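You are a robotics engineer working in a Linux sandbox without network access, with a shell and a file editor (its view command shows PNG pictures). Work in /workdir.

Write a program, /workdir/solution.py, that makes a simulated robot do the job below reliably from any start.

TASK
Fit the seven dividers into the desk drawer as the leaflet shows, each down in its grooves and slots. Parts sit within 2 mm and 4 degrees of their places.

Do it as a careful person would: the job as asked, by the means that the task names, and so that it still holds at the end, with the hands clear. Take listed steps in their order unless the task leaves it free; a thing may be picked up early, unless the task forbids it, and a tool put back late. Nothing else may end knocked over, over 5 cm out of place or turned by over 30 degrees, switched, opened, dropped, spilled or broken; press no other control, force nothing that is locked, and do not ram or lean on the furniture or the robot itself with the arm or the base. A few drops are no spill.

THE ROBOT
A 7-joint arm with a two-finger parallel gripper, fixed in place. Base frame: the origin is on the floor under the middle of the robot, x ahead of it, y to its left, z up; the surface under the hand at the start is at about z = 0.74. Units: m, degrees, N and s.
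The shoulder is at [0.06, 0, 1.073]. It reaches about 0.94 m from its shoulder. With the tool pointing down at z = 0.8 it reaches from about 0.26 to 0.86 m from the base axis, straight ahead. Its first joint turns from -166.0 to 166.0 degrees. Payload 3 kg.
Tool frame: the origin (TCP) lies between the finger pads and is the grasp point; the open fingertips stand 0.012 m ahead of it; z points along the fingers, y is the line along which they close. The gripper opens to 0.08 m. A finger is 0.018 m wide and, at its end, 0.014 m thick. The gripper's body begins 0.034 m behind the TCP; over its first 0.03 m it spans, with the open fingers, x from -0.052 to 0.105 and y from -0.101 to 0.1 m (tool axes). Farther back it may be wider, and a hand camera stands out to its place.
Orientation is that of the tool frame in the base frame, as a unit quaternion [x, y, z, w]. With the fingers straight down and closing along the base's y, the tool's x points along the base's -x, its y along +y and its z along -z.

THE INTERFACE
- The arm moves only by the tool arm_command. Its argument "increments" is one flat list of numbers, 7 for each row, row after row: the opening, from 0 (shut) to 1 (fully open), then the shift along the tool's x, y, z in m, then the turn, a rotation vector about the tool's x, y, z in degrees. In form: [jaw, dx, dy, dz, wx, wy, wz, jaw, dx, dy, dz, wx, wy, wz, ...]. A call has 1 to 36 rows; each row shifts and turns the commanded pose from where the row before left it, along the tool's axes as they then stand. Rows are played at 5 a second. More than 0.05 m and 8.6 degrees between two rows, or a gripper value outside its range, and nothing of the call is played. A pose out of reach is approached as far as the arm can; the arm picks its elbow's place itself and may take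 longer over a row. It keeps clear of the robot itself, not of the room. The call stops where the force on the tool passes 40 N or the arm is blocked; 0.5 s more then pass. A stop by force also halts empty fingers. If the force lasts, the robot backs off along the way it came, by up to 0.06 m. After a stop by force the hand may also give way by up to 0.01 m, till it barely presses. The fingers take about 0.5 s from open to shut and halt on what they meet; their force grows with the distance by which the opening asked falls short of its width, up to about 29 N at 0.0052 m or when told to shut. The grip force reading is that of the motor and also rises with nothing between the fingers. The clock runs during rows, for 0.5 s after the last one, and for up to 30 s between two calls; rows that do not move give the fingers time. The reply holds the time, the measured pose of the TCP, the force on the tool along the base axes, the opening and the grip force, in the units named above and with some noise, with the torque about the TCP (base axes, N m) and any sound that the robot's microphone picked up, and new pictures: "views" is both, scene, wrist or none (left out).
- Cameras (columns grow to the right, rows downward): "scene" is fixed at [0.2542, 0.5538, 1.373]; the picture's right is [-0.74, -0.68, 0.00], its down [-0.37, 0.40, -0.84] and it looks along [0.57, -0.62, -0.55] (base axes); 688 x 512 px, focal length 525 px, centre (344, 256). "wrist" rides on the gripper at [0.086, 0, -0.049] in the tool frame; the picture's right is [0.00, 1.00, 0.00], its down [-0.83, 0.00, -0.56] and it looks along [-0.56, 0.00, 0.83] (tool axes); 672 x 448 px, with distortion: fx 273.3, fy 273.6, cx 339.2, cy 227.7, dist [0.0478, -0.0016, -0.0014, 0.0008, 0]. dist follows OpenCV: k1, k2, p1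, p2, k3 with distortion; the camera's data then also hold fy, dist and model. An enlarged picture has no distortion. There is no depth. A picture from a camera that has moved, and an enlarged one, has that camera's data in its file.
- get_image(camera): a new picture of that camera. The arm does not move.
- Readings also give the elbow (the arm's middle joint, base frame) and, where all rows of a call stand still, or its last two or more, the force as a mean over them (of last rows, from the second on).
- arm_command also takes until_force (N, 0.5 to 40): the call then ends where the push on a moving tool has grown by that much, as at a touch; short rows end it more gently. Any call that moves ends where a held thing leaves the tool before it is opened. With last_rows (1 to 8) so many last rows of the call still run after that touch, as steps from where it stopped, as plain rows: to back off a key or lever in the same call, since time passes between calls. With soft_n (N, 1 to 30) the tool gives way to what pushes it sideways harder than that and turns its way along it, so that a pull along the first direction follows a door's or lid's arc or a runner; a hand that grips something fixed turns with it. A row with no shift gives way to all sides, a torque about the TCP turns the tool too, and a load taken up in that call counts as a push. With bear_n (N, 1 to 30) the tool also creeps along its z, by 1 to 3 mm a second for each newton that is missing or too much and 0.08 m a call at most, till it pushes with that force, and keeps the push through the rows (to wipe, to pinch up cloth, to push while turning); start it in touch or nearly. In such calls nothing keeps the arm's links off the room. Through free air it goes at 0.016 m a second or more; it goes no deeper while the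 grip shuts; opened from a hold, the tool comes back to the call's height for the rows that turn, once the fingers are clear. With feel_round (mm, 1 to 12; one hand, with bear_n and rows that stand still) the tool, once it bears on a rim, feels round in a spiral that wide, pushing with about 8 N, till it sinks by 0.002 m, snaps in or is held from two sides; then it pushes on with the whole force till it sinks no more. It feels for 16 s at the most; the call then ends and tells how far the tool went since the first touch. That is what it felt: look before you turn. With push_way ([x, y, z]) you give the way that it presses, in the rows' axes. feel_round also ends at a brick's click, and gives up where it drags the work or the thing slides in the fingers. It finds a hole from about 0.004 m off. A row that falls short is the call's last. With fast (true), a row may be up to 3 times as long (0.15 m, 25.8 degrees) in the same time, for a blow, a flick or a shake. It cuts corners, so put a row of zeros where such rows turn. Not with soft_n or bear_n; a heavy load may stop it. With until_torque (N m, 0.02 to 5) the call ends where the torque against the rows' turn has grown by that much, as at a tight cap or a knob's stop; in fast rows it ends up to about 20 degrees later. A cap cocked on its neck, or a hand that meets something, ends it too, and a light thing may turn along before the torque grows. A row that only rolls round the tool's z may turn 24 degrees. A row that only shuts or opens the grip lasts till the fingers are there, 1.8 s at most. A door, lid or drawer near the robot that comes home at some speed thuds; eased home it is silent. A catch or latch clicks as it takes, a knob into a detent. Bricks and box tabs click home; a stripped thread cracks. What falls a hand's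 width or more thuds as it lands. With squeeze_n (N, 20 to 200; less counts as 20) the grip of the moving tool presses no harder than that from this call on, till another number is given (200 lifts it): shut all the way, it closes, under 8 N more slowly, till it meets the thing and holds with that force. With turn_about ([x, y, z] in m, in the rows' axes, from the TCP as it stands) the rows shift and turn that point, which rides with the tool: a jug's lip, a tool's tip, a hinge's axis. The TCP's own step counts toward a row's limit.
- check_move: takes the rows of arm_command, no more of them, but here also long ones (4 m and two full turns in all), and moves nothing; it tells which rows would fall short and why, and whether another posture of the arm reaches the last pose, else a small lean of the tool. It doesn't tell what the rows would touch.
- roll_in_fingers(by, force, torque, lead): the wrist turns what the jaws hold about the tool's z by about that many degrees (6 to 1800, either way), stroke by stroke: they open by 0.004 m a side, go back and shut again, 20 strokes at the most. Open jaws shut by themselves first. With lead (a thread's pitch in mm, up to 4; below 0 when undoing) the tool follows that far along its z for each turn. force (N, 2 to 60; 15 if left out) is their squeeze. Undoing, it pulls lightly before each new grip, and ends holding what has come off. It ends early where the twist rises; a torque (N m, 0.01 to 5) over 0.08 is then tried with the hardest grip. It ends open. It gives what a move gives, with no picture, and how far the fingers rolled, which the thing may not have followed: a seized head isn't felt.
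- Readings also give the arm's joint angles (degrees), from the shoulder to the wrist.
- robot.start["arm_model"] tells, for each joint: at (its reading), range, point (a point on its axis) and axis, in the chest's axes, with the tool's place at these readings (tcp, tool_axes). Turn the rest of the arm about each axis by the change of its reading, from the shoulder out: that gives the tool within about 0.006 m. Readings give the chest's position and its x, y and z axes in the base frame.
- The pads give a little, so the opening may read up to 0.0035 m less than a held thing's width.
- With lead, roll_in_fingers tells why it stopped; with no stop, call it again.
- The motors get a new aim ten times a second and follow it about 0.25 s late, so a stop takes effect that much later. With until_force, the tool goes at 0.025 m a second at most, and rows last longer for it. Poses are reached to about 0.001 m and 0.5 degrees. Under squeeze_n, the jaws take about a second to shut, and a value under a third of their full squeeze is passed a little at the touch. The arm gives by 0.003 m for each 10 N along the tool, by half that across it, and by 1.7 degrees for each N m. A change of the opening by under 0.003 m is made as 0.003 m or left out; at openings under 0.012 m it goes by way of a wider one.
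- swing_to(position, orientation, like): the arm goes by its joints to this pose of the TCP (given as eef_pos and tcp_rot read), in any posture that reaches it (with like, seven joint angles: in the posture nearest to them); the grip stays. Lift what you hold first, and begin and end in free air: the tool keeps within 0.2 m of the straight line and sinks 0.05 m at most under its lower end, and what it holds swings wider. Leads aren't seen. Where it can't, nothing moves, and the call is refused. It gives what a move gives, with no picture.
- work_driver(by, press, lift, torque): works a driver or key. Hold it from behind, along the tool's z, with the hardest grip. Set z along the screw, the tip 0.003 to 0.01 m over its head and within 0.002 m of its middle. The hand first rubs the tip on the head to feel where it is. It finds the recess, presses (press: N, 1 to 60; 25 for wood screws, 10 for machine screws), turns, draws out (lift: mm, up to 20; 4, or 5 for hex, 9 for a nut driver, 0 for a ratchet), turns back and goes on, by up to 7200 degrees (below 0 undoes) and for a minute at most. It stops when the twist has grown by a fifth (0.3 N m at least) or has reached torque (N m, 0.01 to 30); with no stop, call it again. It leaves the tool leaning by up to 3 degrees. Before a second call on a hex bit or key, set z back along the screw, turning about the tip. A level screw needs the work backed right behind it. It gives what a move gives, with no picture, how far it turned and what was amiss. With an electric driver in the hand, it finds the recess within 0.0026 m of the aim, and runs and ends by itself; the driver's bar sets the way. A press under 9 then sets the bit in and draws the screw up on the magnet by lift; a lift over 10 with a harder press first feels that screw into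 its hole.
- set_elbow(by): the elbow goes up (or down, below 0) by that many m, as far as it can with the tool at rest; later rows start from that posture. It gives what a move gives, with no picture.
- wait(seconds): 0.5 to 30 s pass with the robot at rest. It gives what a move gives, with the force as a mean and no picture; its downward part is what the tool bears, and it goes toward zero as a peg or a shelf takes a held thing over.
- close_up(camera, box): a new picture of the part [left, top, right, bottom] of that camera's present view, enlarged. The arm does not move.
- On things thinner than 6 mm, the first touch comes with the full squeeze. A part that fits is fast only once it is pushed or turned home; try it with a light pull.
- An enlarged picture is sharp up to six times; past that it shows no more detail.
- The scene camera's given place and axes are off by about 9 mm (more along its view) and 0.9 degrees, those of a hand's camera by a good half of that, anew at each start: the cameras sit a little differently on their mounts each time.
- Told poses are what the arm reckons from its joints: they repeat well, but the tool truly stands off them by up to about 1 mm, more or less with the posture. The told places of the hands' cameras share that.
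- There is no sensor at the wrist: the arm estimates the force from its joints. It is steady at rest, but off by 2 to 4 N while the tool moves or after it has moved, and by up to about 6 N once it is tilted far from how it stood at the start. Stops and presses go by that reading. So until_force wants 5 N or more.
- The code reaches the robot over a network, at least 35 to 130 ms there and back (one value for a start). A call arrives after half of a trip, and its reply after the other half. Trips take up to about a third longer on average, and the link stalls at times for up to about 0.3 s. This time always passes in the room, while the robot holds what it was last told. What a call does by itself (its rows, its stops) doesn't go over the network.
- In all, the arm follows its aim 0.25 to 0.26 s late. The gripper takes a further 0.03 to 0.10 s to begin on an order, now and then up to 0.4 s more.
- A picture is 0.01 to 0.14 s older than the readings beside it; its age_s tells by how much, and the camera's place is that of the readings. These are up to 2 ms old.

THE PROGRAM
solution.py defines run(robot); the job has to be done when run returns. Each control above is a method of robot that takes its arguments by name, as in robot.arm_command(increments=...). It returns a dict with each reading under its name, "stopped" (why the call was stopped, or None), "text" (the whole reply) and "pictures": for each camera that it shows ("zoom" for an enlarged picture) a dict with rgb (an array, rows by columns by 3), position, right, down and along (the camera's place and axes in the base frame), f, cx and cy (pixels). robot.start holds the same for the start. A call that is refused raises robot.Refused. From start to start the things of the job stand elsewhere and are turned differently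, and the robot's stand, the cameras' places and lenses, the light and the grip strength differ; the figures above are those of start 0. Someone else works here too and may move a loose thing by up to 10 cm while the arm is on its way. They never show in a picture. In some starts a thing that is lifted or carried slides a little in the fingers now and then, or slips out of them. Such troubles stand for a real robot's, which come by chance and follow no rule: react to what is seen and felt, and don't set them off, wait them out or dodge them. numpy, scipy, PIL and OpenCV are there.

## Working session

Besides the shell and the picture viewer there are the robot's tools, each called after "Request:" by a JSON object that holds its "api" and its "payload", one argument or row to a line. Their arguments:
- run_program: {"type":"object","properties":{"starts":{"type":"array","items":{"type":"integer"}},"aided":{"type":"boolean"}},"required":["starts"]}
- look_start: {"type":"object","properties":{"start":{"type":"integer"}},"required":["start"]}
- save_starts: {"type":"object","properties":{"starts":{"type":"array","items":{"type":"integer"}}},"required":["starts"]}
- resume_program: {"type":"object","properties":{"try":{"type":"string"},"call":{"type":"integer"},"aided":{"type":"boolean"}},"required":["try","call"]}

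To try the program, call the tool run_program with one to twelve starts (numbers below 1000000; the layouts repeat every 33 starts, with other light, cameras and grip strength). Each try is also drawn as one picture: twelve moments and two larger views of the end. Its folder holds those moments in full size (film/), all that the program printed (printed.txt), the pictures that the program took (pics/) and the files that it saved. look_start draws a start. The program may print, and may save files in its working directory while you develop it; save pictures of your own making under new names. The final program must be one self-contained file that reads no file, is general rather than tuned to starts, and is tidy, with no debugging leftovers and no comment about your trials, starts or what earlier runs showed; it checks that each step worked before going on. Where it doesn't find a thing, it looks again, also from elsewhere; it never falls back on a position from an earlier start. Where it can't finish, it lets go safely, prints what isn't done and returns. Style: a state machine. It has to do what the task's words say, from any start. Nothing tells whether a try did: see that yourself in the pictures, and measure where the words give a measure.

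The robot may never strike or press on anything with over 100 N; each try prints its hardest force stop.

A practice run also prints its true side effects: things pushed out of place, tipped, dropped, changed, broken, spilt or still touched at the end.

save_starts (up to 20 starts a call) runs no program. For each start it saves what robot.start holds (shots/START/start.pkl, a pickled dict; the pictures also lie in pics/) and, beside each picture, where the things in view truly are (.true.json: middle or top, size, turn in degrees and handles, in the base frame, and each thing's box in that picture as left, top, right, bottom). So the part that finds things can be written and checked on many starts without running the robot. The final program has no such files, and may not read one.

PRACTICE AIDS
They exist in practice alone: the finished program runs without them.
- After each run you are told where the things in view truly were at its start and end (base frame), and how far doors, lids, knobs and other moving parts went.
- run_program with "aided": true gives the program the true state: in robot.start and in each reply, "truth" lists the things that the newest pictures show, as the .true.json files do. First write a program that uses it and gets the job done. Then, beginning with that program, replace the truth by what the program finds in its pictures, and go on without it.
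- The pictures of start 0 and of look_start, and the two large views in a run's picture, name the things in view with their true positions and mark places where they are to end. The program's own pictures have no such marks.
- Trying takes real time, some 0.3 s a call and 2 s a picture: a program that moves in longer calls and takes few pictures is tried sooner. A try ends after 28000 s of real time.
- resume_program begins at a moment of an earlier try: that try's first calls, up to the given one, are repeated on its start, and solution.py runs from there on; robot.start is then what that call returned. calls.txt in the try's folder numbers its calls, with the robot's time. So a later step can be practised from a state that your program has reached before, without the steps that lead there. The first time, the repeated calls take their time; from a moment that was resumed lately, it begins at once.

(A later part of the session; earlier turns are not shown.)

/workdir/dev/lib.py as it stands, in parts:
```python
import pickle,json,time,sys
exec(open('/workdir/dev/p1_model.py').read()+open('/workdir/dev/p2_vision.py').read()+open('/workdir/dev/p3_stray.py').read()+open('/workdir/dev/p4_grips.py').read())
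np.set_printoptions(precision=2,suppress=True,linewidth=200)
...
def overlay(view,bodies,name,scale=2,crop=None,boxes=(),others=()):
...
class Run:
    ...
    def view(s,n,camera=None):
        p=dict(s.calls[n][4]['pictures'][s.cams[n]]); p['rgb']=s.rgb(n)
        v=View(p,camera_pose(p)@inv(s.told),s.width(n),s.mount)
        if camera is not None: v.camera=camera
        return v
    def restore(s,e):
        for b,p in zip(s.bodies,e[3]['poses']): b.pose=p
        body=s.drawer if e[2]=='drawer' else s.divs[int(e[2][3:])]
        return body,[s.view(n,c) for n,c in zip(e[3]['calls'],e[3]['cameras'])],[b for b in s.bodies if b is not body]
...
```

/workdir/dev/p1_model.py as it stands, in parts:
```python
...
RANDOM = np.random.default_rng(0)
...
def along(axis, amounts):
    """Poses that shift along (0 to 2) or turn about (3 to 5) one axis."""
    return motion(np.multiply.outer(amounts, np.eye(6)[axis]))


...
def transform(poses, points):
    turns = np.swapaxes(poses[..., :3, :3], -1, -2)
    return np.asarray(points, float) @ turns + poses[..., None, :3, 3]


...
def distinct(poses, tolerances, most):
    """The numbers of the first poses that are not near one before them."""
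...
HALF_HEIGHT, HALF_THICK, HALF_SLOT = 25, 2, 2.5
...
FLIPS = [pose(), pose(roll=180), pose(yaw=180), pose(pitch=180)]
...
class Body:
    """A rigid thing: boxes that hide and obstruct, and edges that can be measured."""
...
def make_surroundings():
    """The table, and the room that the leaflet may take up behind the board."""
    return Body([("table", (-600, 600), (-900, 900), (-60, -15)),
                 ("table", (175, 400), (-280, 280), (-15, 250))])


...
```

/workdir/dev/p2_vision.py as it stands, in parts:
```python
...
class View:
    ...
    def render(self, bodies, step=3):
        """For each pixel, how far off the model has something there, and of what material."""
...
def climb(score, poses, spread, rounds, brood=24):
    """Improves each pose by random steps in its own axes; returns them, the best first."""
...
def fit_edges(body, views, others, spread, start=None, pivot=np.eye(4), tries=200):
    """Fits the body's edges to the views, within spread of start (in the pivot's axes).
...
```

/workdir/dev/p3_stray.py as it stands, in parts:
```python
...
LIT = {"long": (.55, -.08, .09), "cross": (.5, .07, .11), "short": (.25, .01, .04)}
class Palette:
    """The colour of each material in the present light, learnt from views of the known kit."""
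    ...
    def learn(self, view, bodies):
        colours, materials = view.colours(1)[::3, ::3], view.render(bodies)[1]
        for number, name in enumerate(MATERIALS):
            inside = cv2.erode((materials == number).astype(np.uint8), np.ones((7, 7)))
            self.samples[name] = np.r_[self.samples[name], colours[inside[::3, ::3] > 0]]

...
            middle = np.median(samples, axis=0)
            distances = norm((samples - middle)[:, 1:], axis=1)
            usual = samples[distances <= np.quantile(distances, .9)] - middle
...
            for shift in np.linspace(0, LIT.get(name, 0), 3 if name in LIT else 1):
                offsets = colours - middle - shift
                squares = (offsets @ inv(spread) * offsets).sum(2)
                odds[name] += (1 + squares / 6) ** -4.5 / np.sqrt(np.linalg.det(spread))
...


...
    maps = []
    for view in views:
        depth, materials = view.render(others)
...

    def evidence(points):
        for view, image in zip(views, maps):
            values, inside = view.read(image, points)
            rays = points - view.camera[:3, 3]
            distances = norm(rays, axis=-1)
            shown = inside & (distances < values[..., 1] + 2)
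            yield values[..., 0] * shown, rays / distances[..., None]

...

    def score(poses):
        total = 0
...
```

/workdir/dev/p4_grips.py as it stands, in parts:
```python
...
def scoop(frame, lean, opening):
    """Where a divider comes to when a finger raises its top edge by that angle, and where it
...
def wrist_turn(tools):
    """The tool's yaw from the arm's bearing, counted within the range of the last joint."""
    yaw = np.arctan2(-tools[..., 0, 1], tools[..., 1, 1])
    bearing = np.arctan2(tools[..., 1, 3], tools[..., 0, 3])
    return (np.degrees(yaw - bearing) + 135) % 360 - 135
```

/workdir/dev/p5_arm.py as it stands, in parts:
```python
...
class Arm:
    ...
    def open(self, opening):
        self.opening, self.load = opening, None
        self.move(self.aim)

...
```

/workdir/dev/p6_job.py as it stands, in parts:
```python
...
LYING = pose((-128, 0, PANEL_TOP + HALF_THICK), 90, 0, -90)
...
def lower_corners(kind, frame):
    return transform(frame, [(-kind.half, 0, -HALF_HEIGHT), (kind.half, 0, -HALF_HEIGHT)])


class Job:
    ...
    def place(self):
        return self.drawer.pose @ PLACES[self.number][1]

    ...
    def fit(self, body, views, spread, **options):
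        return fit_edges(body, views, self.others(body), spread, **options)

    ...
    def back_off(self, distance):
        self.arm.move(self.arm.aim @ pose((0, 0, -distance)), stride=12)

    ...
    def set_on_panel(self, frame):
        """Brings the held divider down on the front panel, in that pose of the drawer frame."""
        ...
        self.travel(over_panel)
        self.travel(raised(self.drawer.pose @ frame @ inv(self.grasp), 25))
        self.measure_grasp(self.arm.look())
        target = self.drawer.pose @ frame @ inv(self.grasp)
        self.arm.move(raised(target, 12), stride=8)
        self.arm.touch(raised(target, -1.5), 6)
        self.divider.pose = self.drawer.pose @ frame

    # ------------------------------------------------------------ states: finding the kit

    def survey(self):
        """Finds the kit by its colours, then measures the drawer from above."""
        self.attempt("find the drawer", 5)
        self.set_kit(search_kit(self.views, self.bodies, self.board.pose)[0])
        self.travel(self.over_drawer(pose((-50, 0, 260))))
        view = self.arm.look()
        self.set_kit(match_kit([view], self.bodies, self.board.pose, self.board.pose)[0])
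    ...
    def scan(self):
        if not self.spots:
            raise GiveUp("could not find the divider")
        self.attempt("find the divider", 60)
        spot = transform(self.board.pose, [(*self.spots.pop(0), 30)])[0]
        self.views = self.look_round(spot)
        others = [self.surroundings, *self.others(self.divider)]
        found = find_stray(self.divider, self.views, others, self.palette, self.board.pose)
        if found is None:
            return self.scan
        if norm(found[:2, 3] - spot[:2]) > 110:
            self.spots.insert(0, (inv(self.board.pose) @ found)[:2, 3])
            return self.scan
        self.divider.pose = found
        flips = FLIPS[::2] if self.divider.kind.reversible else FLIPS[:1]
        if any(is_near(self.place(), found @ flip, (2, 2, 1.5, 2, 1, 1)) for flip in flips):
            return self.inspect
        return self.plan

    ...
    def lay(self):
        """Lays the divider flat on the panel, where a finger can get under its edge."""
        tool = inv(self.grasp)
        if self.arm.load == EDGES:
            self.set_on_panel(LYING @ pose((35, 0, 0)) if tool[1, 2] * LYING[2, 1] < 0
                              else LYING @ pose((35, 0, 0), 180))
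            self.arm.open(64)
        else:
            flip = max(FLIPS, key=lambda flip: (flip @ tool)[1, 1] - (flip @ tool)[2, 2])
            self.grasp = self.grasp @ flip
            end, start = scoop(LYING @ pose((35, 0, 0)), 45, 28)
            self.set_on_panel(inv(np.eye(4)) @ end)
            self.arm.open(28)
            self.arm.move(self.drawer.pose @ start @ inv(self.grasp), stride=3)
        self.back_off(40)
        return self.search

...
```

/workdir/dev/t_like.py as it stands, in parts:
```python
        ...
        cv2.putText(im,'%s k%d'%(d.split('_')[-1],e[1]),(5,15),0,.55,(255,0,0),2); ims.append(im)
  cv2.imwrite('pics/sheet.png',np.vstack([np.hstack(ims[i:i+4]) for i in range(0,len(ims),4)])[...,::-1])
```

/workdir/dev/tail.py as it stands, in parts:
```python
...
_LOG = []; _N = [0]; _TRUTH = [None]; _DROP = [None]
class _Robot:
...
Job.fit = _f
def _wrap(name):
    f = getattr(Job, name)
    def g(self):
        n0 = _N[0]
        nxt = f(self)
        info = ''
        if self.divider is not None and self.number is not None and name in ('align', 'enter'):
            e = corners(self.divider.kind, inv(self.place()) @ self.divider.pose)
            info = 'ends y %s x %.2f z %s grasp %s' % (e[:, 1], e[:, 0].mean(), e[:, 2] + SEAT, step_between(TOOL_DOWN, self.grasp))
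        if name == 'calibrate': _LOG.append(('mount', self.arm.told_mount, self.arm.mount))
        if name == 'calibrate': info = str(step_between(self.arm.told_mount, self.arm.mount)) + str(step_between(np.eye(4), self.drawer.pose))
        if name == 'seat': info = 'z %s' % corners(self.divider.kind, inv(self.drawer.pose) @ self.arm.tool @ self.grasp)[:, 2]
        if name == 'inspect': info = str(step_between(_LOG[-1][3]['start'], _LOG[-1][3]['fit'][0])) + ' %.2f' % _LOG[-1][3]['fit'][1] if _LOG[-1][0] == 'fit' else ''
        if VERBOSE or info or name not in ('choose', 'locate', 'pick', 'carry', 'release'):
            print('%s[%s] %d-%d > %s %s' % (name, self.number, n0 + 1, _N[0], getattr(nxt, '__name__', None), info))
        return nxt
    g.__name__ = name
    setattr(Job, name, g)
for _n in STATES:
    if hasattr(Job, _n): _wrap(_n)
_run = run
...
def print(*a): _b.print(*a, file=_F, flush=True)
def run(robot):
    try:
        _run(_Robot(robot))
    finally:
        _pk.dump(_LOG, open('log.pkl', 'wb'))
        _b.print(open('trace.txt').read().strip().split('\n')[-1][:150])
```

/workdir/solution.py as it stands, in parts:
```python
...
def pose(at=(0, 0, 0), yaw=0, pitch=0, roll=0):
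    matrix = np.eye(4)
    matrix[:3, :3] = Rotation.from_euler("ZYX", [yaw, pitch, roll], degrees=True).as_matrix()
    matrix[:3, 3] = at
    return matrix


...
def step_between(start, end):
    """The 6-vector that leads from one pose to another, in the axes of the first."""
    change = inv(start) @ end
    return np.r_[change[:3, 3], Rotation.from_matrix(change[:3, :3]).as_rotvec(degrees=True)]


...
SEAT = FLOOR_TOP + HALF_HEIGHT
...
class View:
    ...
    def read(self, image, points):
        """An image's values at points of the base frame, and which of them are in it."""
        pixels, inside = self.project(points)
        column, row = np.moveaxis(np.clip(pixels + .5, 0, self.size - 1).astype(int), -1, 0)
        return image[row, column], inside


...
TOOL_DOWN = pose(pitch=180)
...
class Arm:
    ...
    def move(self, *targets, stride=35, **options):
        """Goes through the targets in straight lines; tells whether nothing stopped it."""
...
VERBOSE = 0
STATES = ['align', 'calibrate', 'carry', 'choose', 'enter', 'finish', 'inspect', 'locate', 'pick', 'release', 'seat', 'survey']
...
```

```bash
cd /workdir; python3 - <<'E'
p='/workdir/dev/p6_job.py'; s=open(p).read()
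a=s.index("        tool = inv(self.grasp)\n        if self.arm.load == EDGES"); b=s.index("        self.back_off(40)")
s=s[:a]+'''        tool, by_faces = inv(self.grasp), self.arm.load == FACES
        end, start = scoop(LYING, 45 * by_faces, 28)
        flip = min(FLIPS if by_faces else FLIPS[::2], key=lambda flip: (end @ flip @ tool)[2, 2])
        flip = flip @ pose((-35, 0, 0))
        self.set_on_panel(end @ flip)
        self.arm.open(28 if by_faces else 64)
        if by_faces:
            self.arm.move(self.drawer.pose @ start @ flip @ tool, stride=3)
'''+s[b:]
open(p,'w').write(s)
E
cat > dev/build.sh <<'E'
#!/bin/bash
# usage: build.sh final | build.sh VERBOSE [extra.py]
cd /workdir/dev
cat p[1-9]_*.py > ../solution.py
if [ "$1" != final ]; then
  echo "" >> ../solution.py
  echo "VERBOSE = $1" >> ../solution.py
  echo "STATES = $(python3 - <<'PY'
import re
s=open('/workdir/solution.py').read()
print(re.findall(r'    def (\w+)\(self\)',s[s.index('- states'):]))
PY
)" >> ../solution.py
  cat tail.py >> ../solution.py
  [ -n "$2" ] && cat $2 >> ../solution.py
fi
python3 -m py_compile ../solution.py && wc -l ../solution.py
E
python3 - <<'E'
p='/workdir/dev/tail.py'; s=open(p).read()
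a=s.index("def _wrap(name):"); b=s.index("for _n in STATES:")
s=s[:a]+'''def _desc(self, P):
    r = inv(self.board.pose) @ P
    e = Rotation.from_matrix(r[:3, :3]).as_euler('ZYX', degrees=True)
    return 'at %s ypr %s' % (r[:3, 3].round(1), e.round(1))
def _truth(self):
    c = [t for t in _TRUTH[0] or [] if t['name'].startswith(self.divider.kind.name)]
    if not c: return ''
    t = min(c, key=lambda t: norm(np.array(t['centre']) * 1000 - self.divider.pose[:3, 3]))
    return ' err %s tilt %s' % ((self.divider.pose[:3, 3] - np.array(t['centre']) * 1000).round(1), t['tilt'])
_HOOK = [None]
def _wrap(name):
    f = getattr(Job, name)
    def g(self):
        n0 = _N[0]; t0 = _time.process_time()
        if _HOOK[0]: _HOOK[0](self, name)
        try: nxt = f(self)
        except Slipped:
            print('%s[%s] %d-%d SLIPPED' % (name, self.number, n0 + 1, _N[0])); raise
        info = ''
        if self.divider is not None and self.number is not None and name in ('align', 'enter'):
            e = lower_corners(self.divider.kind, inv(self.place()) @ self.divider.pose)
            info = 'ends y %s x %.2f z %s grasp %s' % (e[:, 1], e[:, 0].mean(), e[:, 2] + SEAT, step_between(TOOL_DOWN, self.grasp))
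        if name == 'calibrate': _LOG.append(('mount', self.arm.told_mount, self.arm.mount))
        if name == 'calibrate': info = str(step_between(self.arm.told_mount, self.arm.mount)) + str(step_between(np.eye(4), self.drawer.pose))
        if name == 'inspect': info = str(step_between(_LOG[-1][3]['start'], _LOG[-1][3]['fit'][0])) + ' %.2f' % _LOG[-1][3]['fit'][1] if _LOG[-1][0] == 'fit' else ''
        if name == 'review': info = str([round(e[3]['fit'][1], 2) for e in _LOG[-7:] if e[0] == 'fit']) + str([round(step_between(e[3]['start'], e[3]['fit'][0])[2], 1) for e in _LOG[-7:] if e[0] == 'fit'])
        if name == 'scan':
            _LOG.append(('scan', self.dividers.index(self.divider), [v.call for v in self.views], [v.camera for v in self.views], [b.pose for b in self.bodies], _TRUTH[0], nxt.__name__))
            if nxt.__name__ != 'scan': info = _desc(self, self.divider.pose) + _truth(self)
        if name == 'plan' and nxt.__name__ == 'take':
            G = self.grip
            info = 'cost %.1f open %d size %d tilt %.0f turn %.0f' % (G.cost, G.opening, G.size, np.degrees(np.arccos(-G.end[2, 2])), wrist_turn(G.end)) + ' tool %s shift %s' % (step_between(np.eye(4), inv(G.grasp) @ TOOL_DOWN).round(), step_between(G.start, G.end)[:3].round())
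        if name in ('take', 'lift', 'regrip'): info = 'w %.1f tool %s' % (self.arm.width, step_between(np.eye(4), inv(self.grasp) @ TOOL_DOWN).round(1))
        if VERBOSE or name not in ('choose', 'locate', 'pick', 'carry', 'seat', 'slipped', 'let_go', 'search') or nxt.__name__ in ('let_go', 'regrip', 'stand_back') and name != 'slipped':
            print('%s[%s] %d-%d > %s %s' % (name, self.number, n0 + 1, _N[0], getattr(nxt, '__name__', None), info))
        return nxt
    g.__name__ = name
    setattr(Job, name, g)
'''+s[b:]
s=s.replace("        _pk.dump(_LOG","        _pk.dump(_LOG")
s=s.replace("""        _run(_Robot(robot))
    finally:""","""        _run(_Robot(robot))
    except Exception:
        import traceback; print(traceback.format_exc()); raise
    finally:""")
open(p,'w').write(s)
E
cat > dev/x_drop.py <<'E'
_DONE=set(); _RNG=[None]
def _hook(job,name):
    if _RNG[0] is None: _RNG[0]=np.random.default_rng(int(job.views[0].rgb.sum()))
    if name=='carry' and job.number not in _DONE:
        _DONE.add(job.number)
        if _RNG[0].random()<DROP_CHANCE: _DROP[0]=_RNG[0].uniform(.1,1)
_HOOK[0]=_hook
DROP_CHANCE=1
E
dev/build.sh 0 x_drop.py; cat dev/rep.py
```

```text
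1340 ../solution.py
import sys,glob,re
for d in sorted(glob.glob('/workdir/runs/%s_*'%sys.argv[1])):
    T=open(d+'/trace.txt').read().split('\n')
    print('==',d.split('/')[-1])
    pat=sys.argv[2] if len(sys.argv)>2 else '.'
    for l in T:
        if re.search(pat,l): print(l[:int(sys.argv[3]) if len(sys.argv)>3 else 200])
```

Request:
{"api": "run_program", "payload": {
  "starts": [11,16,4],
  "aided": true
}}

```text
start 11: the program ran to its end; ended at 196 s after 86 calls; force stops 0; side effects: none; picture: runs/016_start11/film.png
truly, at the start (base frame, m): long divider middle [0.354, 0.658, 0.78], turned 45.0 degrees; long divider middle [0.322, 0.689, 0.78], turned 45.0 degrees; cross divider middle [0.29, 0.721, 0.78], turned 45.0 degrees; cross divider middle [0.258, 0.753, 0.78], turned 45.0 degrees; short divider middle [0.679, 0.332, 0.78], turned 45.0 degrees; short divider middle [0.714, 0.297, 0.78], turned 45.0 degrees; short divider middle [0.75, 0.261, 0.78], turned 45.0 degrees; grooved desk drawer middle [0.507, 0.493, 0.792], turned -45.0 degrees
truly, at the end (base frame, m): long divider middle [0.354, 0.659, 0.78], turned 45.0 degrees; long divider middle [0.322, 0.689, 0.78], turned 45.0 degrees; cross divider middle [0.29, 0.721, 0.78], turned 45.0 degrees; cross divider middle [0.258, 0.753, 0.78], turned 45.0 degrees; short divider middle [0.679, 0.332, 0.78], turned 45.0 degrees; short divider middle [0.714, 0.297, 0.78], turned 45.0 degrees; short divider middle [0.75, 0.261, 0.78], turned 45.0 degrees; seat cover middle [0.905, 0.101, 0.798], its own corners [[0.897, -0.074, 0.799], [1.076, 0.098, 0.799], [0.916, 0.267, 0.799], [0.737, 0.095, 0.799]], 100% lying open; stool seat board middle [0.905,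 0.099, 0.789], turned 45.0 degrees; cordless stapler middle [1.074, -0.115, 0.807], turned 48.0 degrees; oak moulding middle [1.068, 0.375, 0.8], turned 45.0 degrees; trimmed panel middle [1.11, 0.332, 0.788], turned 45.0 degrees
truly, parts that move: first panel cam turns from 0 (shut) to 170 (open) degrees: -0 at the start, -0 to -0 on the way, -0 at the end; island right top drawer slides from 0 (shut) to 351 (open) mm: 0 at the start, 0 to 0 on the way, 0 at the end; first runner screw slides from 0 (shut) to 10 (open) mm: 0 at the start, 0 to 0 on the way, 0 at the end; second panel cam turns from 0 (shut) to 170 (open) degrees: -0 at the start, -0 to -0 on the way, -0 at the end
Not done: could not find the divider

start 16: the program ran to its end; ended at 56 s after 32 calls; force stops 0; side effects: none; picture: runs/016_start16/film.png
truly, at the start (base frame, m): long divider middle [0.665, 0.315, 0.78], turned 0.0 degrees; long divider middle [0.665, 0.36, 0.78], turned 0.0 degrees; cross divider middle [0.665, 0.405, 0.78], turned 0.0 degrees; cross divider middle [0.665, 0.45, 0.78], turned 0.0 degrees; short divider middle [0.665, -0.145, 0.78], turned 0.0 degrees; short divider middle [0.665, -0.195, 0.78], turned 0.0 degrees; short divider middle [0.665, -0.245, 0.78], turned 0.0 degrees; grooved desk drawer middle [0.658, 0.09, 0.792], turned -90.0 degrees; divider kit board middle [0.665, 0.09, 0.756], turned -90.0 degrees
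truly, at the end (base frame, m): long divider middle [0.719, 0.282, 0.762], turned 0.0 degrees; long divider middle [0.665, 0.36, 0.78], turned 0.0 degrees; cross divider middle [0.665, 0.405, 0.78], turned 0.0 degrees; cross divider middle [0.665, 0.45, 0.78], turned 0.0 degrees; short divider middle [0.665, -0.145, 0.78], turned 0.0 degrees; short divider middle [0.665, -0.195, 0.78], turned 0.0 degrees; short divider middle [0.665, -0.245, 0.78], turned 0.0 degrees; grooved desk drawer middle [0.658, 0.09, 0.792], turned -90.0 degrees; divider kit board middle [0.665, 0.09, 0.756], turned -90.0 degrees; divider leaflet middle [0.994, 0.041, 0.873], turned -88.0 degrees
Not done: no grip

start 4: the program ran to its end; ended at 315 s after 176 calls; force stops 0; side effects: none; picture: runs/016_start4/film.png
truly, at the start (base frame, m): long divider middle [0.715, 0.165, 0.78], turned 0.0 degrees; long divider middle [0.715, 0.21, 0.78], turned 0.0 degrees; cross divider middle [0.715, 0.255, 0.78], turned 0.0 degrees; cross divider middle [0.715, 0.3, 0.78], turned 0.0 degrees; short divider middle [0.715, -0.295, 0.78], turned 0.0 degrees; short divider middle [0.715, -0.345, 0.78], turned 0.0 degrees; short divider middle [0.715, -0.395, 0.78], turned 0.0 degrees
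truly, at the end (base frame, m): long divider middle [0.76, -0.059, 0.786], turned 90.0 degrees; long divider middle [0.69, -0.06, 0.786], turned -90.0 degrees; cross divider middle [0.718, 0.127, 0.78], turned 0.0 degrees; cross divider middle [0.715, 0.3, 0.78], turned 0.0 degrees; short divider middle [0.715, -0.295, 0.78], turned 0.0 degrees; short divider middle [0.715, -0.345, 0.78], turned 0.0 degrees; short divider middle [0.715, -0.395, 0.78], turned 0.0 degrees; grooved desk drawer middle [0.708, -0.06, 0.792], turned -90.0 degrees; divider kit board middle [0.715, -0.06, 0.756], turned -90.0 degrees; divider leaflet middle [1.035, -0.063, 0.873], turned -85.0 degrees; trolley kit board middle [0.72, -0.04, 0.56], turned -90.0 degrees
truly, parts that move: island right top drawer slides from 0 (shut) to 351 (open) mm: 0 at the start, 0 to 0 on the way, 0 at the end
Not done: no grip
```

```bash
cd /workdir; python3 dev/rep.py 016 | cut -c1-190
```

```text
== 016_start11
survey[None] 1-2 > calibrate 
calibrate[None] 3-12 > choose [-4.12  0.5   6.17 -0.04  0.07  0.1 ][519.4  504.92 754.69   0.     0.    44.89]
   ! 20 t: 35.4 | contact_force: [1.0, 0.2, -1.8] | width: 0.0 | induced drop at row 2
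carry[0] 20-20 SLIPPED
   ! 27 t: 48.0 | contact_force: [0.2, 2.6, -1.9] | width: 0.0797 | out of reach, approached as far as the arm can: row 10 (row 10: the arm is stretched; short by 0.003 m and 3.0 degrees)
scan[0] 25-30 > scan 
scan[0] 31-36 > scan 
   ! 39 t: 80.9 | contact_force: [-1.5, 2.2, -0.3] | width: 0.0797 | out of reach, approached as far as the arm can: row 10 (row 10: the arm is stretched; short by 0.005 m and 5.0 degrees)
scan[0] 37-42 > scan 
   ! 45 t: 96.9 | contact_force: [0.2, 1.9, -0.1] | width: 0.0797 | out of reach, approached as far as the arm can: row 10 (row 10: the arm is stretched; short by 0.005 m and 3.0 degrees)
scan[0] 43-48 > scan 
scan[0] 49-54 > scan 
scan[0] 55-60 > scan 
scan[0] 61-66 > scan 
scan[0] 67-72 > scan 
   ! 75 t: 173.2 | contact_force: [-0.9, -0.8, -1.4] | width: 0.0797 | out of reach, approached as far as the arm can: row 4 (row 4: the arm is stretched; short by 0.005 m and 6.0 degrees)
   ! 77 t: 176.5 | contact_force: [-0.4, -0.3, 0.0] | width: 0.0797 | out of reach, approached as far as the arm can: row 13 (row 13: the arm is stretched; short by 0.004 m and 7.0 degrees)
scan[0] 73-78 > scan 
   ! 81 t: 190.5 | contact_force: [0.3, -0.2, -0.4] | width: 0.0797 | out of reach, approached as far as the arm can: row 9 (row 9: the arm is stretched; short by 0.005 m and 6.0 degrees)
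scan[0] 79-84 > scan 
Not done: could not find the divider
== 016_start16
survey[None] 1-2 > calibrate 
calibrate[None] 3-12 > choose [2.17 1.48 9.85 0.2  0.19 0.12][675.93  90.19 755.26   0.     0.    -0.2 ]
   ! 20 t: 34.9 | contact_force: [-1.6, 0.8, 1.4] | width: 0.0 | induced drop at row 7
carry[0] 20-20 SLIPPED
scan[0] 25-30 > plan at [ 44.4 191.5   7.4] ypr [179.9  -0.  -77.8] err [ 2.  -0.4  0.7] tilt 78
plan[0] 31-30 > nudge 
Not done: no grip
== 016_start4
survey[None] 1-2 > calibrate 
calibrate[None] 3-12 > choose [ 1.96  4.37  1.75  0.03 -0.17  0.25][725.64 -61.47 755.59   0.     0.    -0.08]
   ! 20 t: 36.8 | contact_force: [-0.3, 0.2, 0.9] | width: 0.0 | induced drop at row 6
carry[0] 20-20 SLIPPED
scan[0] 25-30 > plan at [ 11.6 175.   59. ] ypr [14.8 13.3 59.6] err [ 0.5 -1.5  0.6] tilt 61
plan[0] 31-31 > take cost 5.3 open 28 size 4 tilt 43 turn -6 tool [-65.   0.  14.   0. -15.   0.] shift [-0.  2. -1.]
take[0] 32-37 > lift w 3.6 tool [-65.2   0.   14.    0.  -15.    0. ]
lift[0] 38-41 > regrip w 3.9 tool [-66.   -0.   14.8  -0.  -14.8   0.1]
regrip[0] 42-49 > lift w 3.9 tool [-0.  0. 14.  0. -0.  0.]
lift[0] 50-53 > carry w 3.9 tool [ 0.1 -0.1 14.5 -0.  -0.   0.1]
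align[0] 56-65 > enter ends y [-0.27  0.18] x 0.20 z [64.72 66.11] grasp [  0.01   0.06 -14.51   0.02  -0.09  -0.12]
enter[0] 66-67 > seat ends y [-0.39  0.09] x 0.41 z [54.86 56.17] grasp [  0.01   0.06 -14.52   0.02  -0.07  -0.12]
inspect[0] 71-74 > choose [ 0.03  0.01 -0.06  0.13 -0.02  0.09] 0.89
   ! 82 t: 142.2 | contact_force: [1.0, 1.1, 0.2] | width: 0.0 | induced drop at row 14
carry[1] 82-82 SLIPPED
scan[1] 87-92 > plan at [-4.  39.3 43.8] ypr [-107.7   12.4  -82.4] err [ 0.7 -1.1  0.3] tilt 83
plan[1] 93-93 > take cost 6.5 open 64 size 50 tilt 14 turn 68 tool [ 65.   1.   0. -90.  -0.   0.] shift [0. 0. 0.]
take[1] 94-98 > lift w 49.1 tool [ 65.2   1.    0.  -90.   -0.    0. ]
lift[1] 99-102 > lay w 49.1 tool [ 65.2   1.3   0.1 -90.    0.2   0.5]
lay[1] 103-109 > search 
scan[1] 112-117 > plan at [-126.4   35.3   76.2] ypr [ 89.9  -0.1 -90.5] err [ 0.3 -1.   0.8] tilt 90
plan[1] 118-119 > take cost 11.2 open 28 size 4 tilt 62 turn 92 tool [-0.  0. 22.  0. 15.  0.] shift [  1. -12.  -5.]
take[1] 120-125 > lift w 3.4 tool [-0.  0. 22.  0. 15.  0.]
lift[1] 126-129 > regrip w 3.4 tool [-1.1 -0.1 28.8  0.  15.2  0.1]
regrip[1] 130-137 > lift w 3.9 tool [-0.  0. 14.  0. -0.  0.]
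lift[1] 138-141 > carry w 3.9 tool [ 0.6 -0.1 14.1 -0.  -0.1  0.1]
align[1] 144-147 > enter ends y [ 0.26 -0.38] x 0.09 z [65.76 65.86] grasp [ -0.58   0.07 -14.08   0.01   0.07  -0.12]
enter[1] 148-149 > seat ends y [ 0.32 -0.41] x -0.14 z [54.98 54.62] grasp [ -0.65   0.05 -14.07   0.01   0.15  -0.14]
inspect[1] 153-156 > choose [ 0.26  0.15 -0.    0.1  -0.01 -0.02] 0.90
   ! 164 t: 295.8 | contact_force: [-0.3, 0.3, -0.9] | width: 0.0 | heard: thud | induced drop at row 9
carry[2] 164-164 SLIPPED
scan[2] 169-174 > plan at [ -6.8 186.8  25.2] ypr [-0.   0.1  0. ] err [ 1.1 -1.7  0.8] tilt 0
plan[2] 175-174 > nudge 
Not done: no grip
```

```bash
cd /workdir; cat >> dev/lib.py <<'E'
def palette_of(R):
    P=Palette()
    for e in R.fits[1:6]:
        _,(v,),_=R.restore(e); F=e[3]['fit'][0]
        R.board.pose=R.drawer.pose=F
        for x in R.divs: x.pose=F@x.holder
        P.learn(v,R.bodies)
    return P
def scan_of(R,i):
    e=[e for e in R.log if e[0]=='scan'][i]
    for b,p in zip(R.bodies,e[4]): b.pose=p
    S=make_surroundings(); S.pose=R.board.pose; D=R.divs[e[1]]
    return D,[R.view(n,c) for n,c in zip(e[2],e[3])],[S]+[b for b in R.bodies if b is not D]
def desc(R,P):
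    r=inv(R.board.pose)@P
    return 'at %s ypr %s'%(r[:3,3].round(1),Rotation.from_matrix(r[:3,:3]).as_euler('ZYX',degrees=True).round(1))
E
cat > dev/t_one.py <<'E'
exec(open('/workdir/dev/lib.py').read())
R=Run(sys.argv[1]); P=palette_of(R)
D,views,others=scan_of(R,int(sys.argv[2]))
ps=stray_poses(D.kind,views,others,P,R.board.pose)
print([desc(R,p) for p in ps[:3]])
starts=[s@f for s in ps for f in FLIPS[:2 if D.kind.reversible else 4]]
best=None
for n in distinct(starts,(8,4,4,10,3,3),12):
    f=fit_edges(D,views,others,(4,2,2,5,1.5,1.5),starts[n]); print(desc(R,f.pose),round(f.support,2),round(f.score),f.slack)
    if best is None or f.score*f.support**2>best.score*best.support**2: best=f
if best: D.pose=best.pose
ims=[np.vstack([overlay(v,[D],None,1,others=others),np.dstack([((P.likeness(v,D.kind)+1)*127).astype(np.uint8)]*3)]) for v in views]
cv2.imwrite('pics/o.png',np.hstack(ims)[...,::-1])
E
python3 dev/t_one.py 016_start11 0
```

```text
['at [ 98.8 569.6   9.8] ypr [176.5   1.7  27.5]', 'at [ 73.9 561.5  12.3] ypr [ -7.   -3.9 143.9]', 'at [ 75.1 567.3   9. ] ypr [  0.1  -0.5 156.3]']
at [ 94.9 567.7  10.9] ypr [177.5   1.4  27. ] 0.33 1531 [0.17 0.69 0.04 1.07 0.02 0.58]
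at [102.7 568.2  10.7] ypr [ 178.     1.2 -153.4] 0.11 508 [0.25 0.78 0.07 1.88 0.04 0.56]
at [ 79.6 566.1  11.9] ypr [ -3.   -1.8 142.5] 0.08 458 [0.53 0.75 0.06 1.56 0.07 0.55]
at [ 67.6 566.7  11.4] ypr [ -2.9  -1.8 -36.8] 0.24 1009 [0.2  0.55 0.05 1.47 0.06 0.41]
at [ 74.4 569.1  10.1] ypr [ -1.1  -0.7 153.8] 0.1 473 [0.32 0.68 0.08 1.85 0.05 0.61]
at [ 75.  567.2  11.1] ypr [ -0.4  -0.4 -27.1] 0.34 1559 [0.23 0.51 0.04 1.02 0.02 0.61]
at [107.1 559.9  14.8] ypr [ -5.8  -3.1 153.7] 0.09 426 [0.33 1.5  0.07 1.99 0.05 0.92]
at [107.  563.2  13.2] ypr [ -3.9  -2.1 -27. ] 0.33 1584 [0.19 0.7  0.04 1.   0.02 0.57]
at [ 96.2 558.5  15.6] ypr [173.9   3.2  36.7] 0.21 870 [0.21 0.88 0.11 2.17 0.07 0.44]
at [102.1 558.4  17.2] ypr [ 175.     3.2 -137.7] 0.06 340 [0.31 1.   0.19 1.66 0.12 0.54]
at [ 74.1 557.7  16. ] ypr [168.4   6.   37.9] 0.2 816 [0.21 0.9  0.12 2.22 0.13 0.64]
at [ 80.  548.   14.2] ypr [ 167.9    2.4 -146.9] 0.06 303 [1.06 1.57 0.13 2.77 0.09 1.15]
```

View /workdir/pics/o.png

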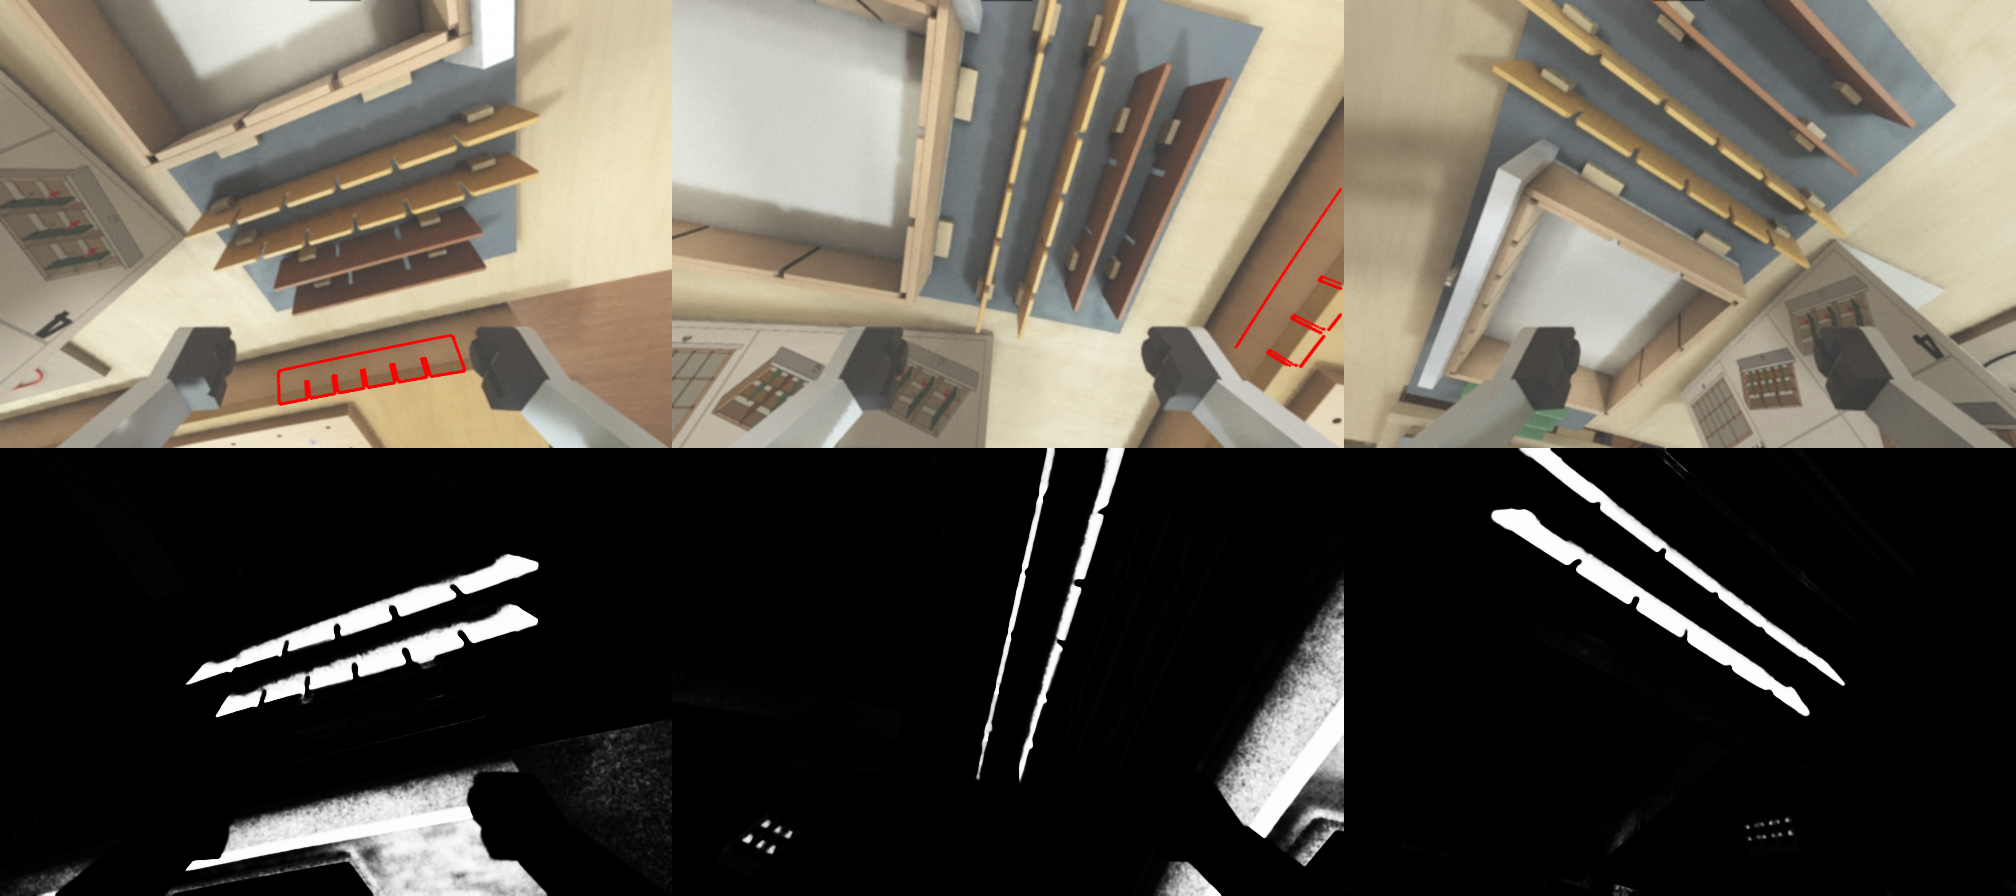

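```bash
cd /workdir; python3 - <<'E'
p='/workdir/dev/p3_stray.py'; s=open(p).read()
a=s.index("    def likeness("); 
s=s[:a]+'''    def evidence(self, view, kind, materials):
        """For each pixel, from -1 to 1: whether it shows a divider that the model has not there."""
        colours, odds, expected = view.colours(1), Counter(), {}
        for number, (name, samples) in enumerate(self.samples.items()):
            middle = np.median(samples, axis=0)
            distances = norm((samples - middle)[:, 1:], axis=1)
            usual = samples[distances <= np.quantile(distances, .9)] - middle
            spread = usual.T @ usual / len(usual) + np.diag([.15, .016, .016]) ** 2
            for shift in np.linspace(0, LIT.get(name, 0), 3 if name in LIT else 1):
                offsets = colours - middle - shift
                squares = (offsets @ inv(spread) * offsets).sum(2)
                odds[name] += (1 + squares / 6) ** -4.5 / np.sqrt(np.linalg.det(spread))
            expected[name] = cv2.dilate((materials == number).astype(np.float32), np.ones((5, 5)))
        rest = 1 + sum(odds[name] * (.05 + expected[name]) for name in odds if name != kind.name)
        balance = (odds[kind.name] - rest) / (odds[kind.name] + rest)
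        return cv2.GaussianBlur(np.minimum(balance, 1 - expected[kind.name]), (0, 0), 1)


def stray_poses(kind, views, others, palette, spot):
    """The poses near a spot in which a divider best covers what the views show of one."""
    maps = []
    for view in views:
        depth, materials = view.render(others)
        maps.append(np.dstack([palette.evidence(view, kind, materials), depth]))

    def evidence(points):
        for view, image in zip(views, maps):
            values, inside = view.read(image, points)
            rays = points - view.camera[:3, 3]
            distances = norm(rays, axis=-1)
            shown = inside & (distances < values[..., 1] + 2)
            yield values[..., 0] * shown, rays / distances[..., None]

    # The colour has to fill the divider's face, and to end at its rim.
    steps = np.linspace(-1, 1, 25)
    face = np.array(list(product(steps * (kind.half - 2), [0], np.linspace(-23, 23, 6))))
    face[:, 0] += RANDOM.uniform(-2, 2, len(face))
    rim = np.array(list(product(steps * (kind.half + 8), [0], (-35, 35))))

    def score(poses):
        total = 0
        for values, rays in evidence(transform(poses, np.r_[face, rim])):
            area = np.abs(rays @ poses[:, :3, :3])
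            filled = (values * (area @ (0, 1, HALF_THICK / HALF_HEIGHT)))[:, :len(face)]
            spilt = (np.maximum(values, 0) * area[..., 1])[:, len(face):]
            total = total + filled.mean(1) - .7 * spilt.mean(1)
        return total

    room = np.mgrid[-170:171:5, -170:171:5, -43:120:5].reshape(3, -1).T
    room = spot + room[norm(room[:, :2], axis=1) < 170]
    votes = sum(values + np.minimum(values, 0) for values, _ in evidence(room))
    hull = room[votes > max(1.1, .6 * votes.max())]
    if len(hull) < 10:
        return []
    first, second = hull[RANDOM.integers(len(hull), size=(2, 4000))]
    dx, dy, dz = (second - first).T
    poses = (along(5, np.degrees(np.arctan2(dy, dx)))
             @ along(4, np.degrees(np.arctan2(-dz, np.hypot(dx, dy))))
             @ along(3, RANDOM.uniform(0, 180, len(dx))))
    poses[:, :3, 3] = (first + second) / 2
    poses, _ = climb(score, poses[np.argsort(-score(poses))[:40]], (20, 8, 8, 25, 6, 6), 12)
    poses = poses[distinct(poses, (30, 10, 10, 30, 10, 10), 8)]
    poses, scores = climb(score, poses, (8, 3, 3, 8, 2, 2), 14)
    return poses[scores > max(.05, .3 * scores[0])]


def find_stray(divider, views, others, palette, spot):
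    """The pose of a divider that lies near a spot, any way up; None if it is not seen."""
    flips = FLIPS[:2 if divider.kind.reversible else 4]
    starts = [start @ flip for start in stray_poses(divider.kind, views, others, palette, spot)
              for flip in flips]
    fits = [fit_edges(divider, views, others, (4, 2, 2, 5, 1.5, 1.5), starts[number])
            for number in distinct(starts, (8, 4, 4, 10, 3, 3), 16)]
    fits = [fit for fit in fits if fit.support > .55 and fit.slack.max() < 1]
    return max(fits, key=lambda fit: fit.score * fit.support ** 2).pose if fits else None


'''
open(p,'w').write(s)

p='/workdir/dev/p1_model.py'; s=open(p).read()
s=s.replace('''    return Body([("table", (-600, 600), (-900, 900), (-60, -15)),
                 ("table", (175, 400), (-280, 280), (-15, 250))])''','''    leaflet = [("table", (180 + z / 2, 400), (-280, 280), (-15, z + 15)) for z in range(0, 250, 40)]
    return Body([("table", (-600, 600), (-900, 900), (-60, -15)), *leaflet])''')
open(p,'w').write(s)
p='/workdir/dev/p6_job.py'; s=open(p).read()
s=s.replace("find_stray(self.divider, self.views, others, self.palette, self.board.pose)","find_stray(self.divider, self.views, others, self.palette, spot)")
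open(p,'w').write(s)
E
cat > dev/t_find.py <<'E'
exec(open('/workdir/dev/lib.py').read())
ims=[]
def test(R,tag,D,views,others,P,truth,spot):
    t=time.time(); p=find_stray(D,views,others,P,spot); t1=time.time()
    if p is None: print(tag,'none'); return None
    D.pose=p
    tr=min((x for x in truth if x['name'].startswith(D.kind.name)),key=lambda x:norm(np.array(x['centre'])*1000-p[:3,3]))
    f=fit_edges(D,views,others,(1,1,1,1,1,1),tries=0)
    print(tag,'t %.1f'%(t1-t),'err',(p[:3,3]-np.array(tr['centre'])*1000).round(1),'tilt',tr['tilt'],round(np.degrees(np.arccos(p[2,2]))),'sup %.2f'%f.support,desc(R,p))
    E=P.evidence(views[2],D.kind,views[2].render(others)[1]); im=cv2.resize(((E+1)*127).astype(np.uint8),(336,224),interpolation=cv2.INTER_AREA); im=np.dstack([im]*3)
    cv2.putText(im,tag,(5,15),0,.55,(255,0,0),2); ims.append(im)
    return p
for d in sorted(glob.glob('runs/01[56]_*')):
    R=Run(d.split('/')[-1]); F=[e for e in R.log if e[0]=='fallen']; S=[e for e in R.log if e[0]=='scan']
    if not F and not S: continue
    P=palette_of(R); found={}
    for e in F:
        for b,p in zip(R.bodies,e[5]): b.pose=p
        for k,p in found.items(): R.divs[k].pose=p
        Su=make_surroundings(); Su.pose=R.board.pose; D=R.divs[e[1]]
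        spot=e[2][:3,3].copy(); spot[2]=785
        p=test(R,d[5:]+' k%d'%e[1],D,[R.view(n,c) for n,c in zip(e[3],e[4])],[b for b in R.bodies if b is not D]+[Su],P,e[6],spot)
        if p is not None: found[e[1]]=p
    for i,e in enumerate(S[:1] if '016_start11' in d else S):
        D,views,others=scan_of(R,i); c=views[0].camera@pose(roll=10)
        test(R,d[5:]+' s%d'%i,D,views,others,P,e[5],c[:3,3]+250*c[:3,2])
ims+=[ims[0]*0]*(-len(ims)%6)
cv2.imwrite('pics/sheet.png',np.vstack([np.hstack(ims[i:i+6]) for i in range(0,len(ims),6)])[...,::-1])
E
python3 dev/t_find.py
```

```text
015_start11 k1 t 8.5 err [ 0.  -0.6  1. ] tilt 86 86 sup 0.77 at [-7.1 54.3 45.2] ypr [-112.5   13.2  -85.8]
015_start11 k2 t 4.2 err [ 0.3 -0.1  0.6] tilt 105 105 sup 0.77 at [ -3.3 106.   67.8] ypr [ -1.7   2.1 104.9]
015_start11 k5 t 5.6 err [-0.6 -1.1  1.1] tilt 27 27 sup 0.79 at [  -8.9 -112.5   63.3] ypr [ -0.2 -26.5   0.4]
015_start12 k4 t 3.9 err [-0.7 -1.1  0.2] tilt 17 17 sup 0.81 at [-27.4  33.1  77.8] ypr [ -2.1   7.1 -15.3]
015_start12 k6 t 5.8 err [-0.5 -1.2 -0.2] tilt 90 90 sup 0.77 at [-15.8 -90.2  58.3] ypr [ -0.5   0.  -89.7]
015_start13 k3 t 4.6 err [-0.4 -0.3  0.1] tilt 0 0 sup 0.85 at [ -8.1 272.6  24.9] ypr [ 0.2  0.2 -0. ]
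015_start13 k6 t 5.1 err [-0.2 -1.4  0.1] tilt 0 0 sup 0.75 at [  -2.1 -335.7   25. ] ypr [-0.1 -0.1 -0. ]
015_start14 k1 t 7.1 err [ 1.2 -1.5  1.4] tilt 84 84 sup 0.77 at [ -8.6 146.2  66.9] ypr [-138.8   -5.6  -83.5]
015_start14 k3 t 4.2 err [ 2.2 -1.2  0.2] tilt 81 81 sup 0.80 at [ -7.4 260.5   6.8] ypr [14.7 -0.5 81.4]
015_start14 k4 t 6.1 err [ 1.4 -0.9  0.5] tilt 91 91 sup 0.79 at [-0.7 43.8 42.1] ypr [  2.2 -26.  -91.2]
015_start16 k0 t 5.2 err [ 1.8  0.3 -0.3] tilt 58 58 sup 0.82 at [ 13.2 171.1  60.6] ypr [-165.1  -12.7  -57.4]
015_start16 k2 t 4.0 err [1.3 0.2 0.3] tilt 90 90 sup 0.81 at [ 1.  71.  64.1] ypr [  0.7   0.1 -90.3]
015_start16 k5 t 4.0 err [ 0.7 -0.3  0.1] tilt 0 0 sup 0.80 at [-19.2 -31.6  31. ] ypr [ 0.6 -0.1 -0.2]
015_start17 k0 t 6.9 err [ 0.4 -0.8  0.8] tilt 11 11 sup 0.76 at [33.5  5.3 59.5] ypr [ 85.4 -11.    0.3]
015_start17 k2 t 3.2 err [ 0.1 -0.   0.3] tilt 0 0 sup 0.79 at [-11.6 314.9  25. ] ypr [-179.9   -0.1   -0. ]
015_start17 k4 t 4.5 err [-0.6 -0.9  1.1] tilt 0 0 sup 0.68 at [ -13.2 -234.7   25.8] ypr [ 0.3 -0.2  0.3]
015_start18 k5 t 3.4 err [-1.  -0.2 -0.1] tilt 0 0 sup 0.82 at [ -19.  -141.4   81.1] ypr [-0.1 -0.   0. ]
015_start18 k6 t 3.6 err [-1.3 -0.9  0.1] tilt 0 0 sup 0.76 at [ -26.5 -181.3   25.3] ypr [0.6 0.1 0.1]
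015_start4 k3 t 3.8 err [ 1.5 -1.6  0.7] tilt 0 0 sup 0.86 at [ -9.5 359.8  25.1] ypr [-179.8   -0.    -0.1]
015_start4 k5 t 4.7 err [ 1.3 -1.3  0.9] tilt 0 0 sup 0.86 at [-21.3 -76.9  81.3] ypr [-0. -0. -0.]
016_start11 s0 t 6.3 err [ 0.4 -0.4 -0. ] tilt 0 0 sup 0.66 at [ -8.4 225.3  25.3] ypr [-179.8    0.    -0.5]
016_start16 s0 t 5.5 err [ 2.  -0.4  0.7] tilt 78 78 sup 0.81 at [ 44.4 191.5   7.4] ypr [-0.1  0.  77.8]
016_start4 s0 t 7.5 err [ 0.5 -1.5  0.6] tilt 61 60 sup 0.82 at [ 11.6 175.   59. ] ypr [14.8 13.3 59.6]
016_start4 s1 t 7.9 err [ 0.7 -1.1  0.3] tilt 83 83 sup 0.81 at [-4.  39.3 43.8] ypr [ 72.3 -12.4  82.4]
016_start4 s2 t 8.6 err [ 0.3 -1.   0.8] tilt 90 91 sup 0.79 at [-126.4   35.3   76.2] ypr [ 89.9  -0.1 -90.6]
016_start4 s3 t 3.9 err [ 1.1 -1.7  0.8] tilt 0 0 sup 0.85 at [ -6.8 186.8  25.2] ypr [180.   -0.1  -0. ]
```

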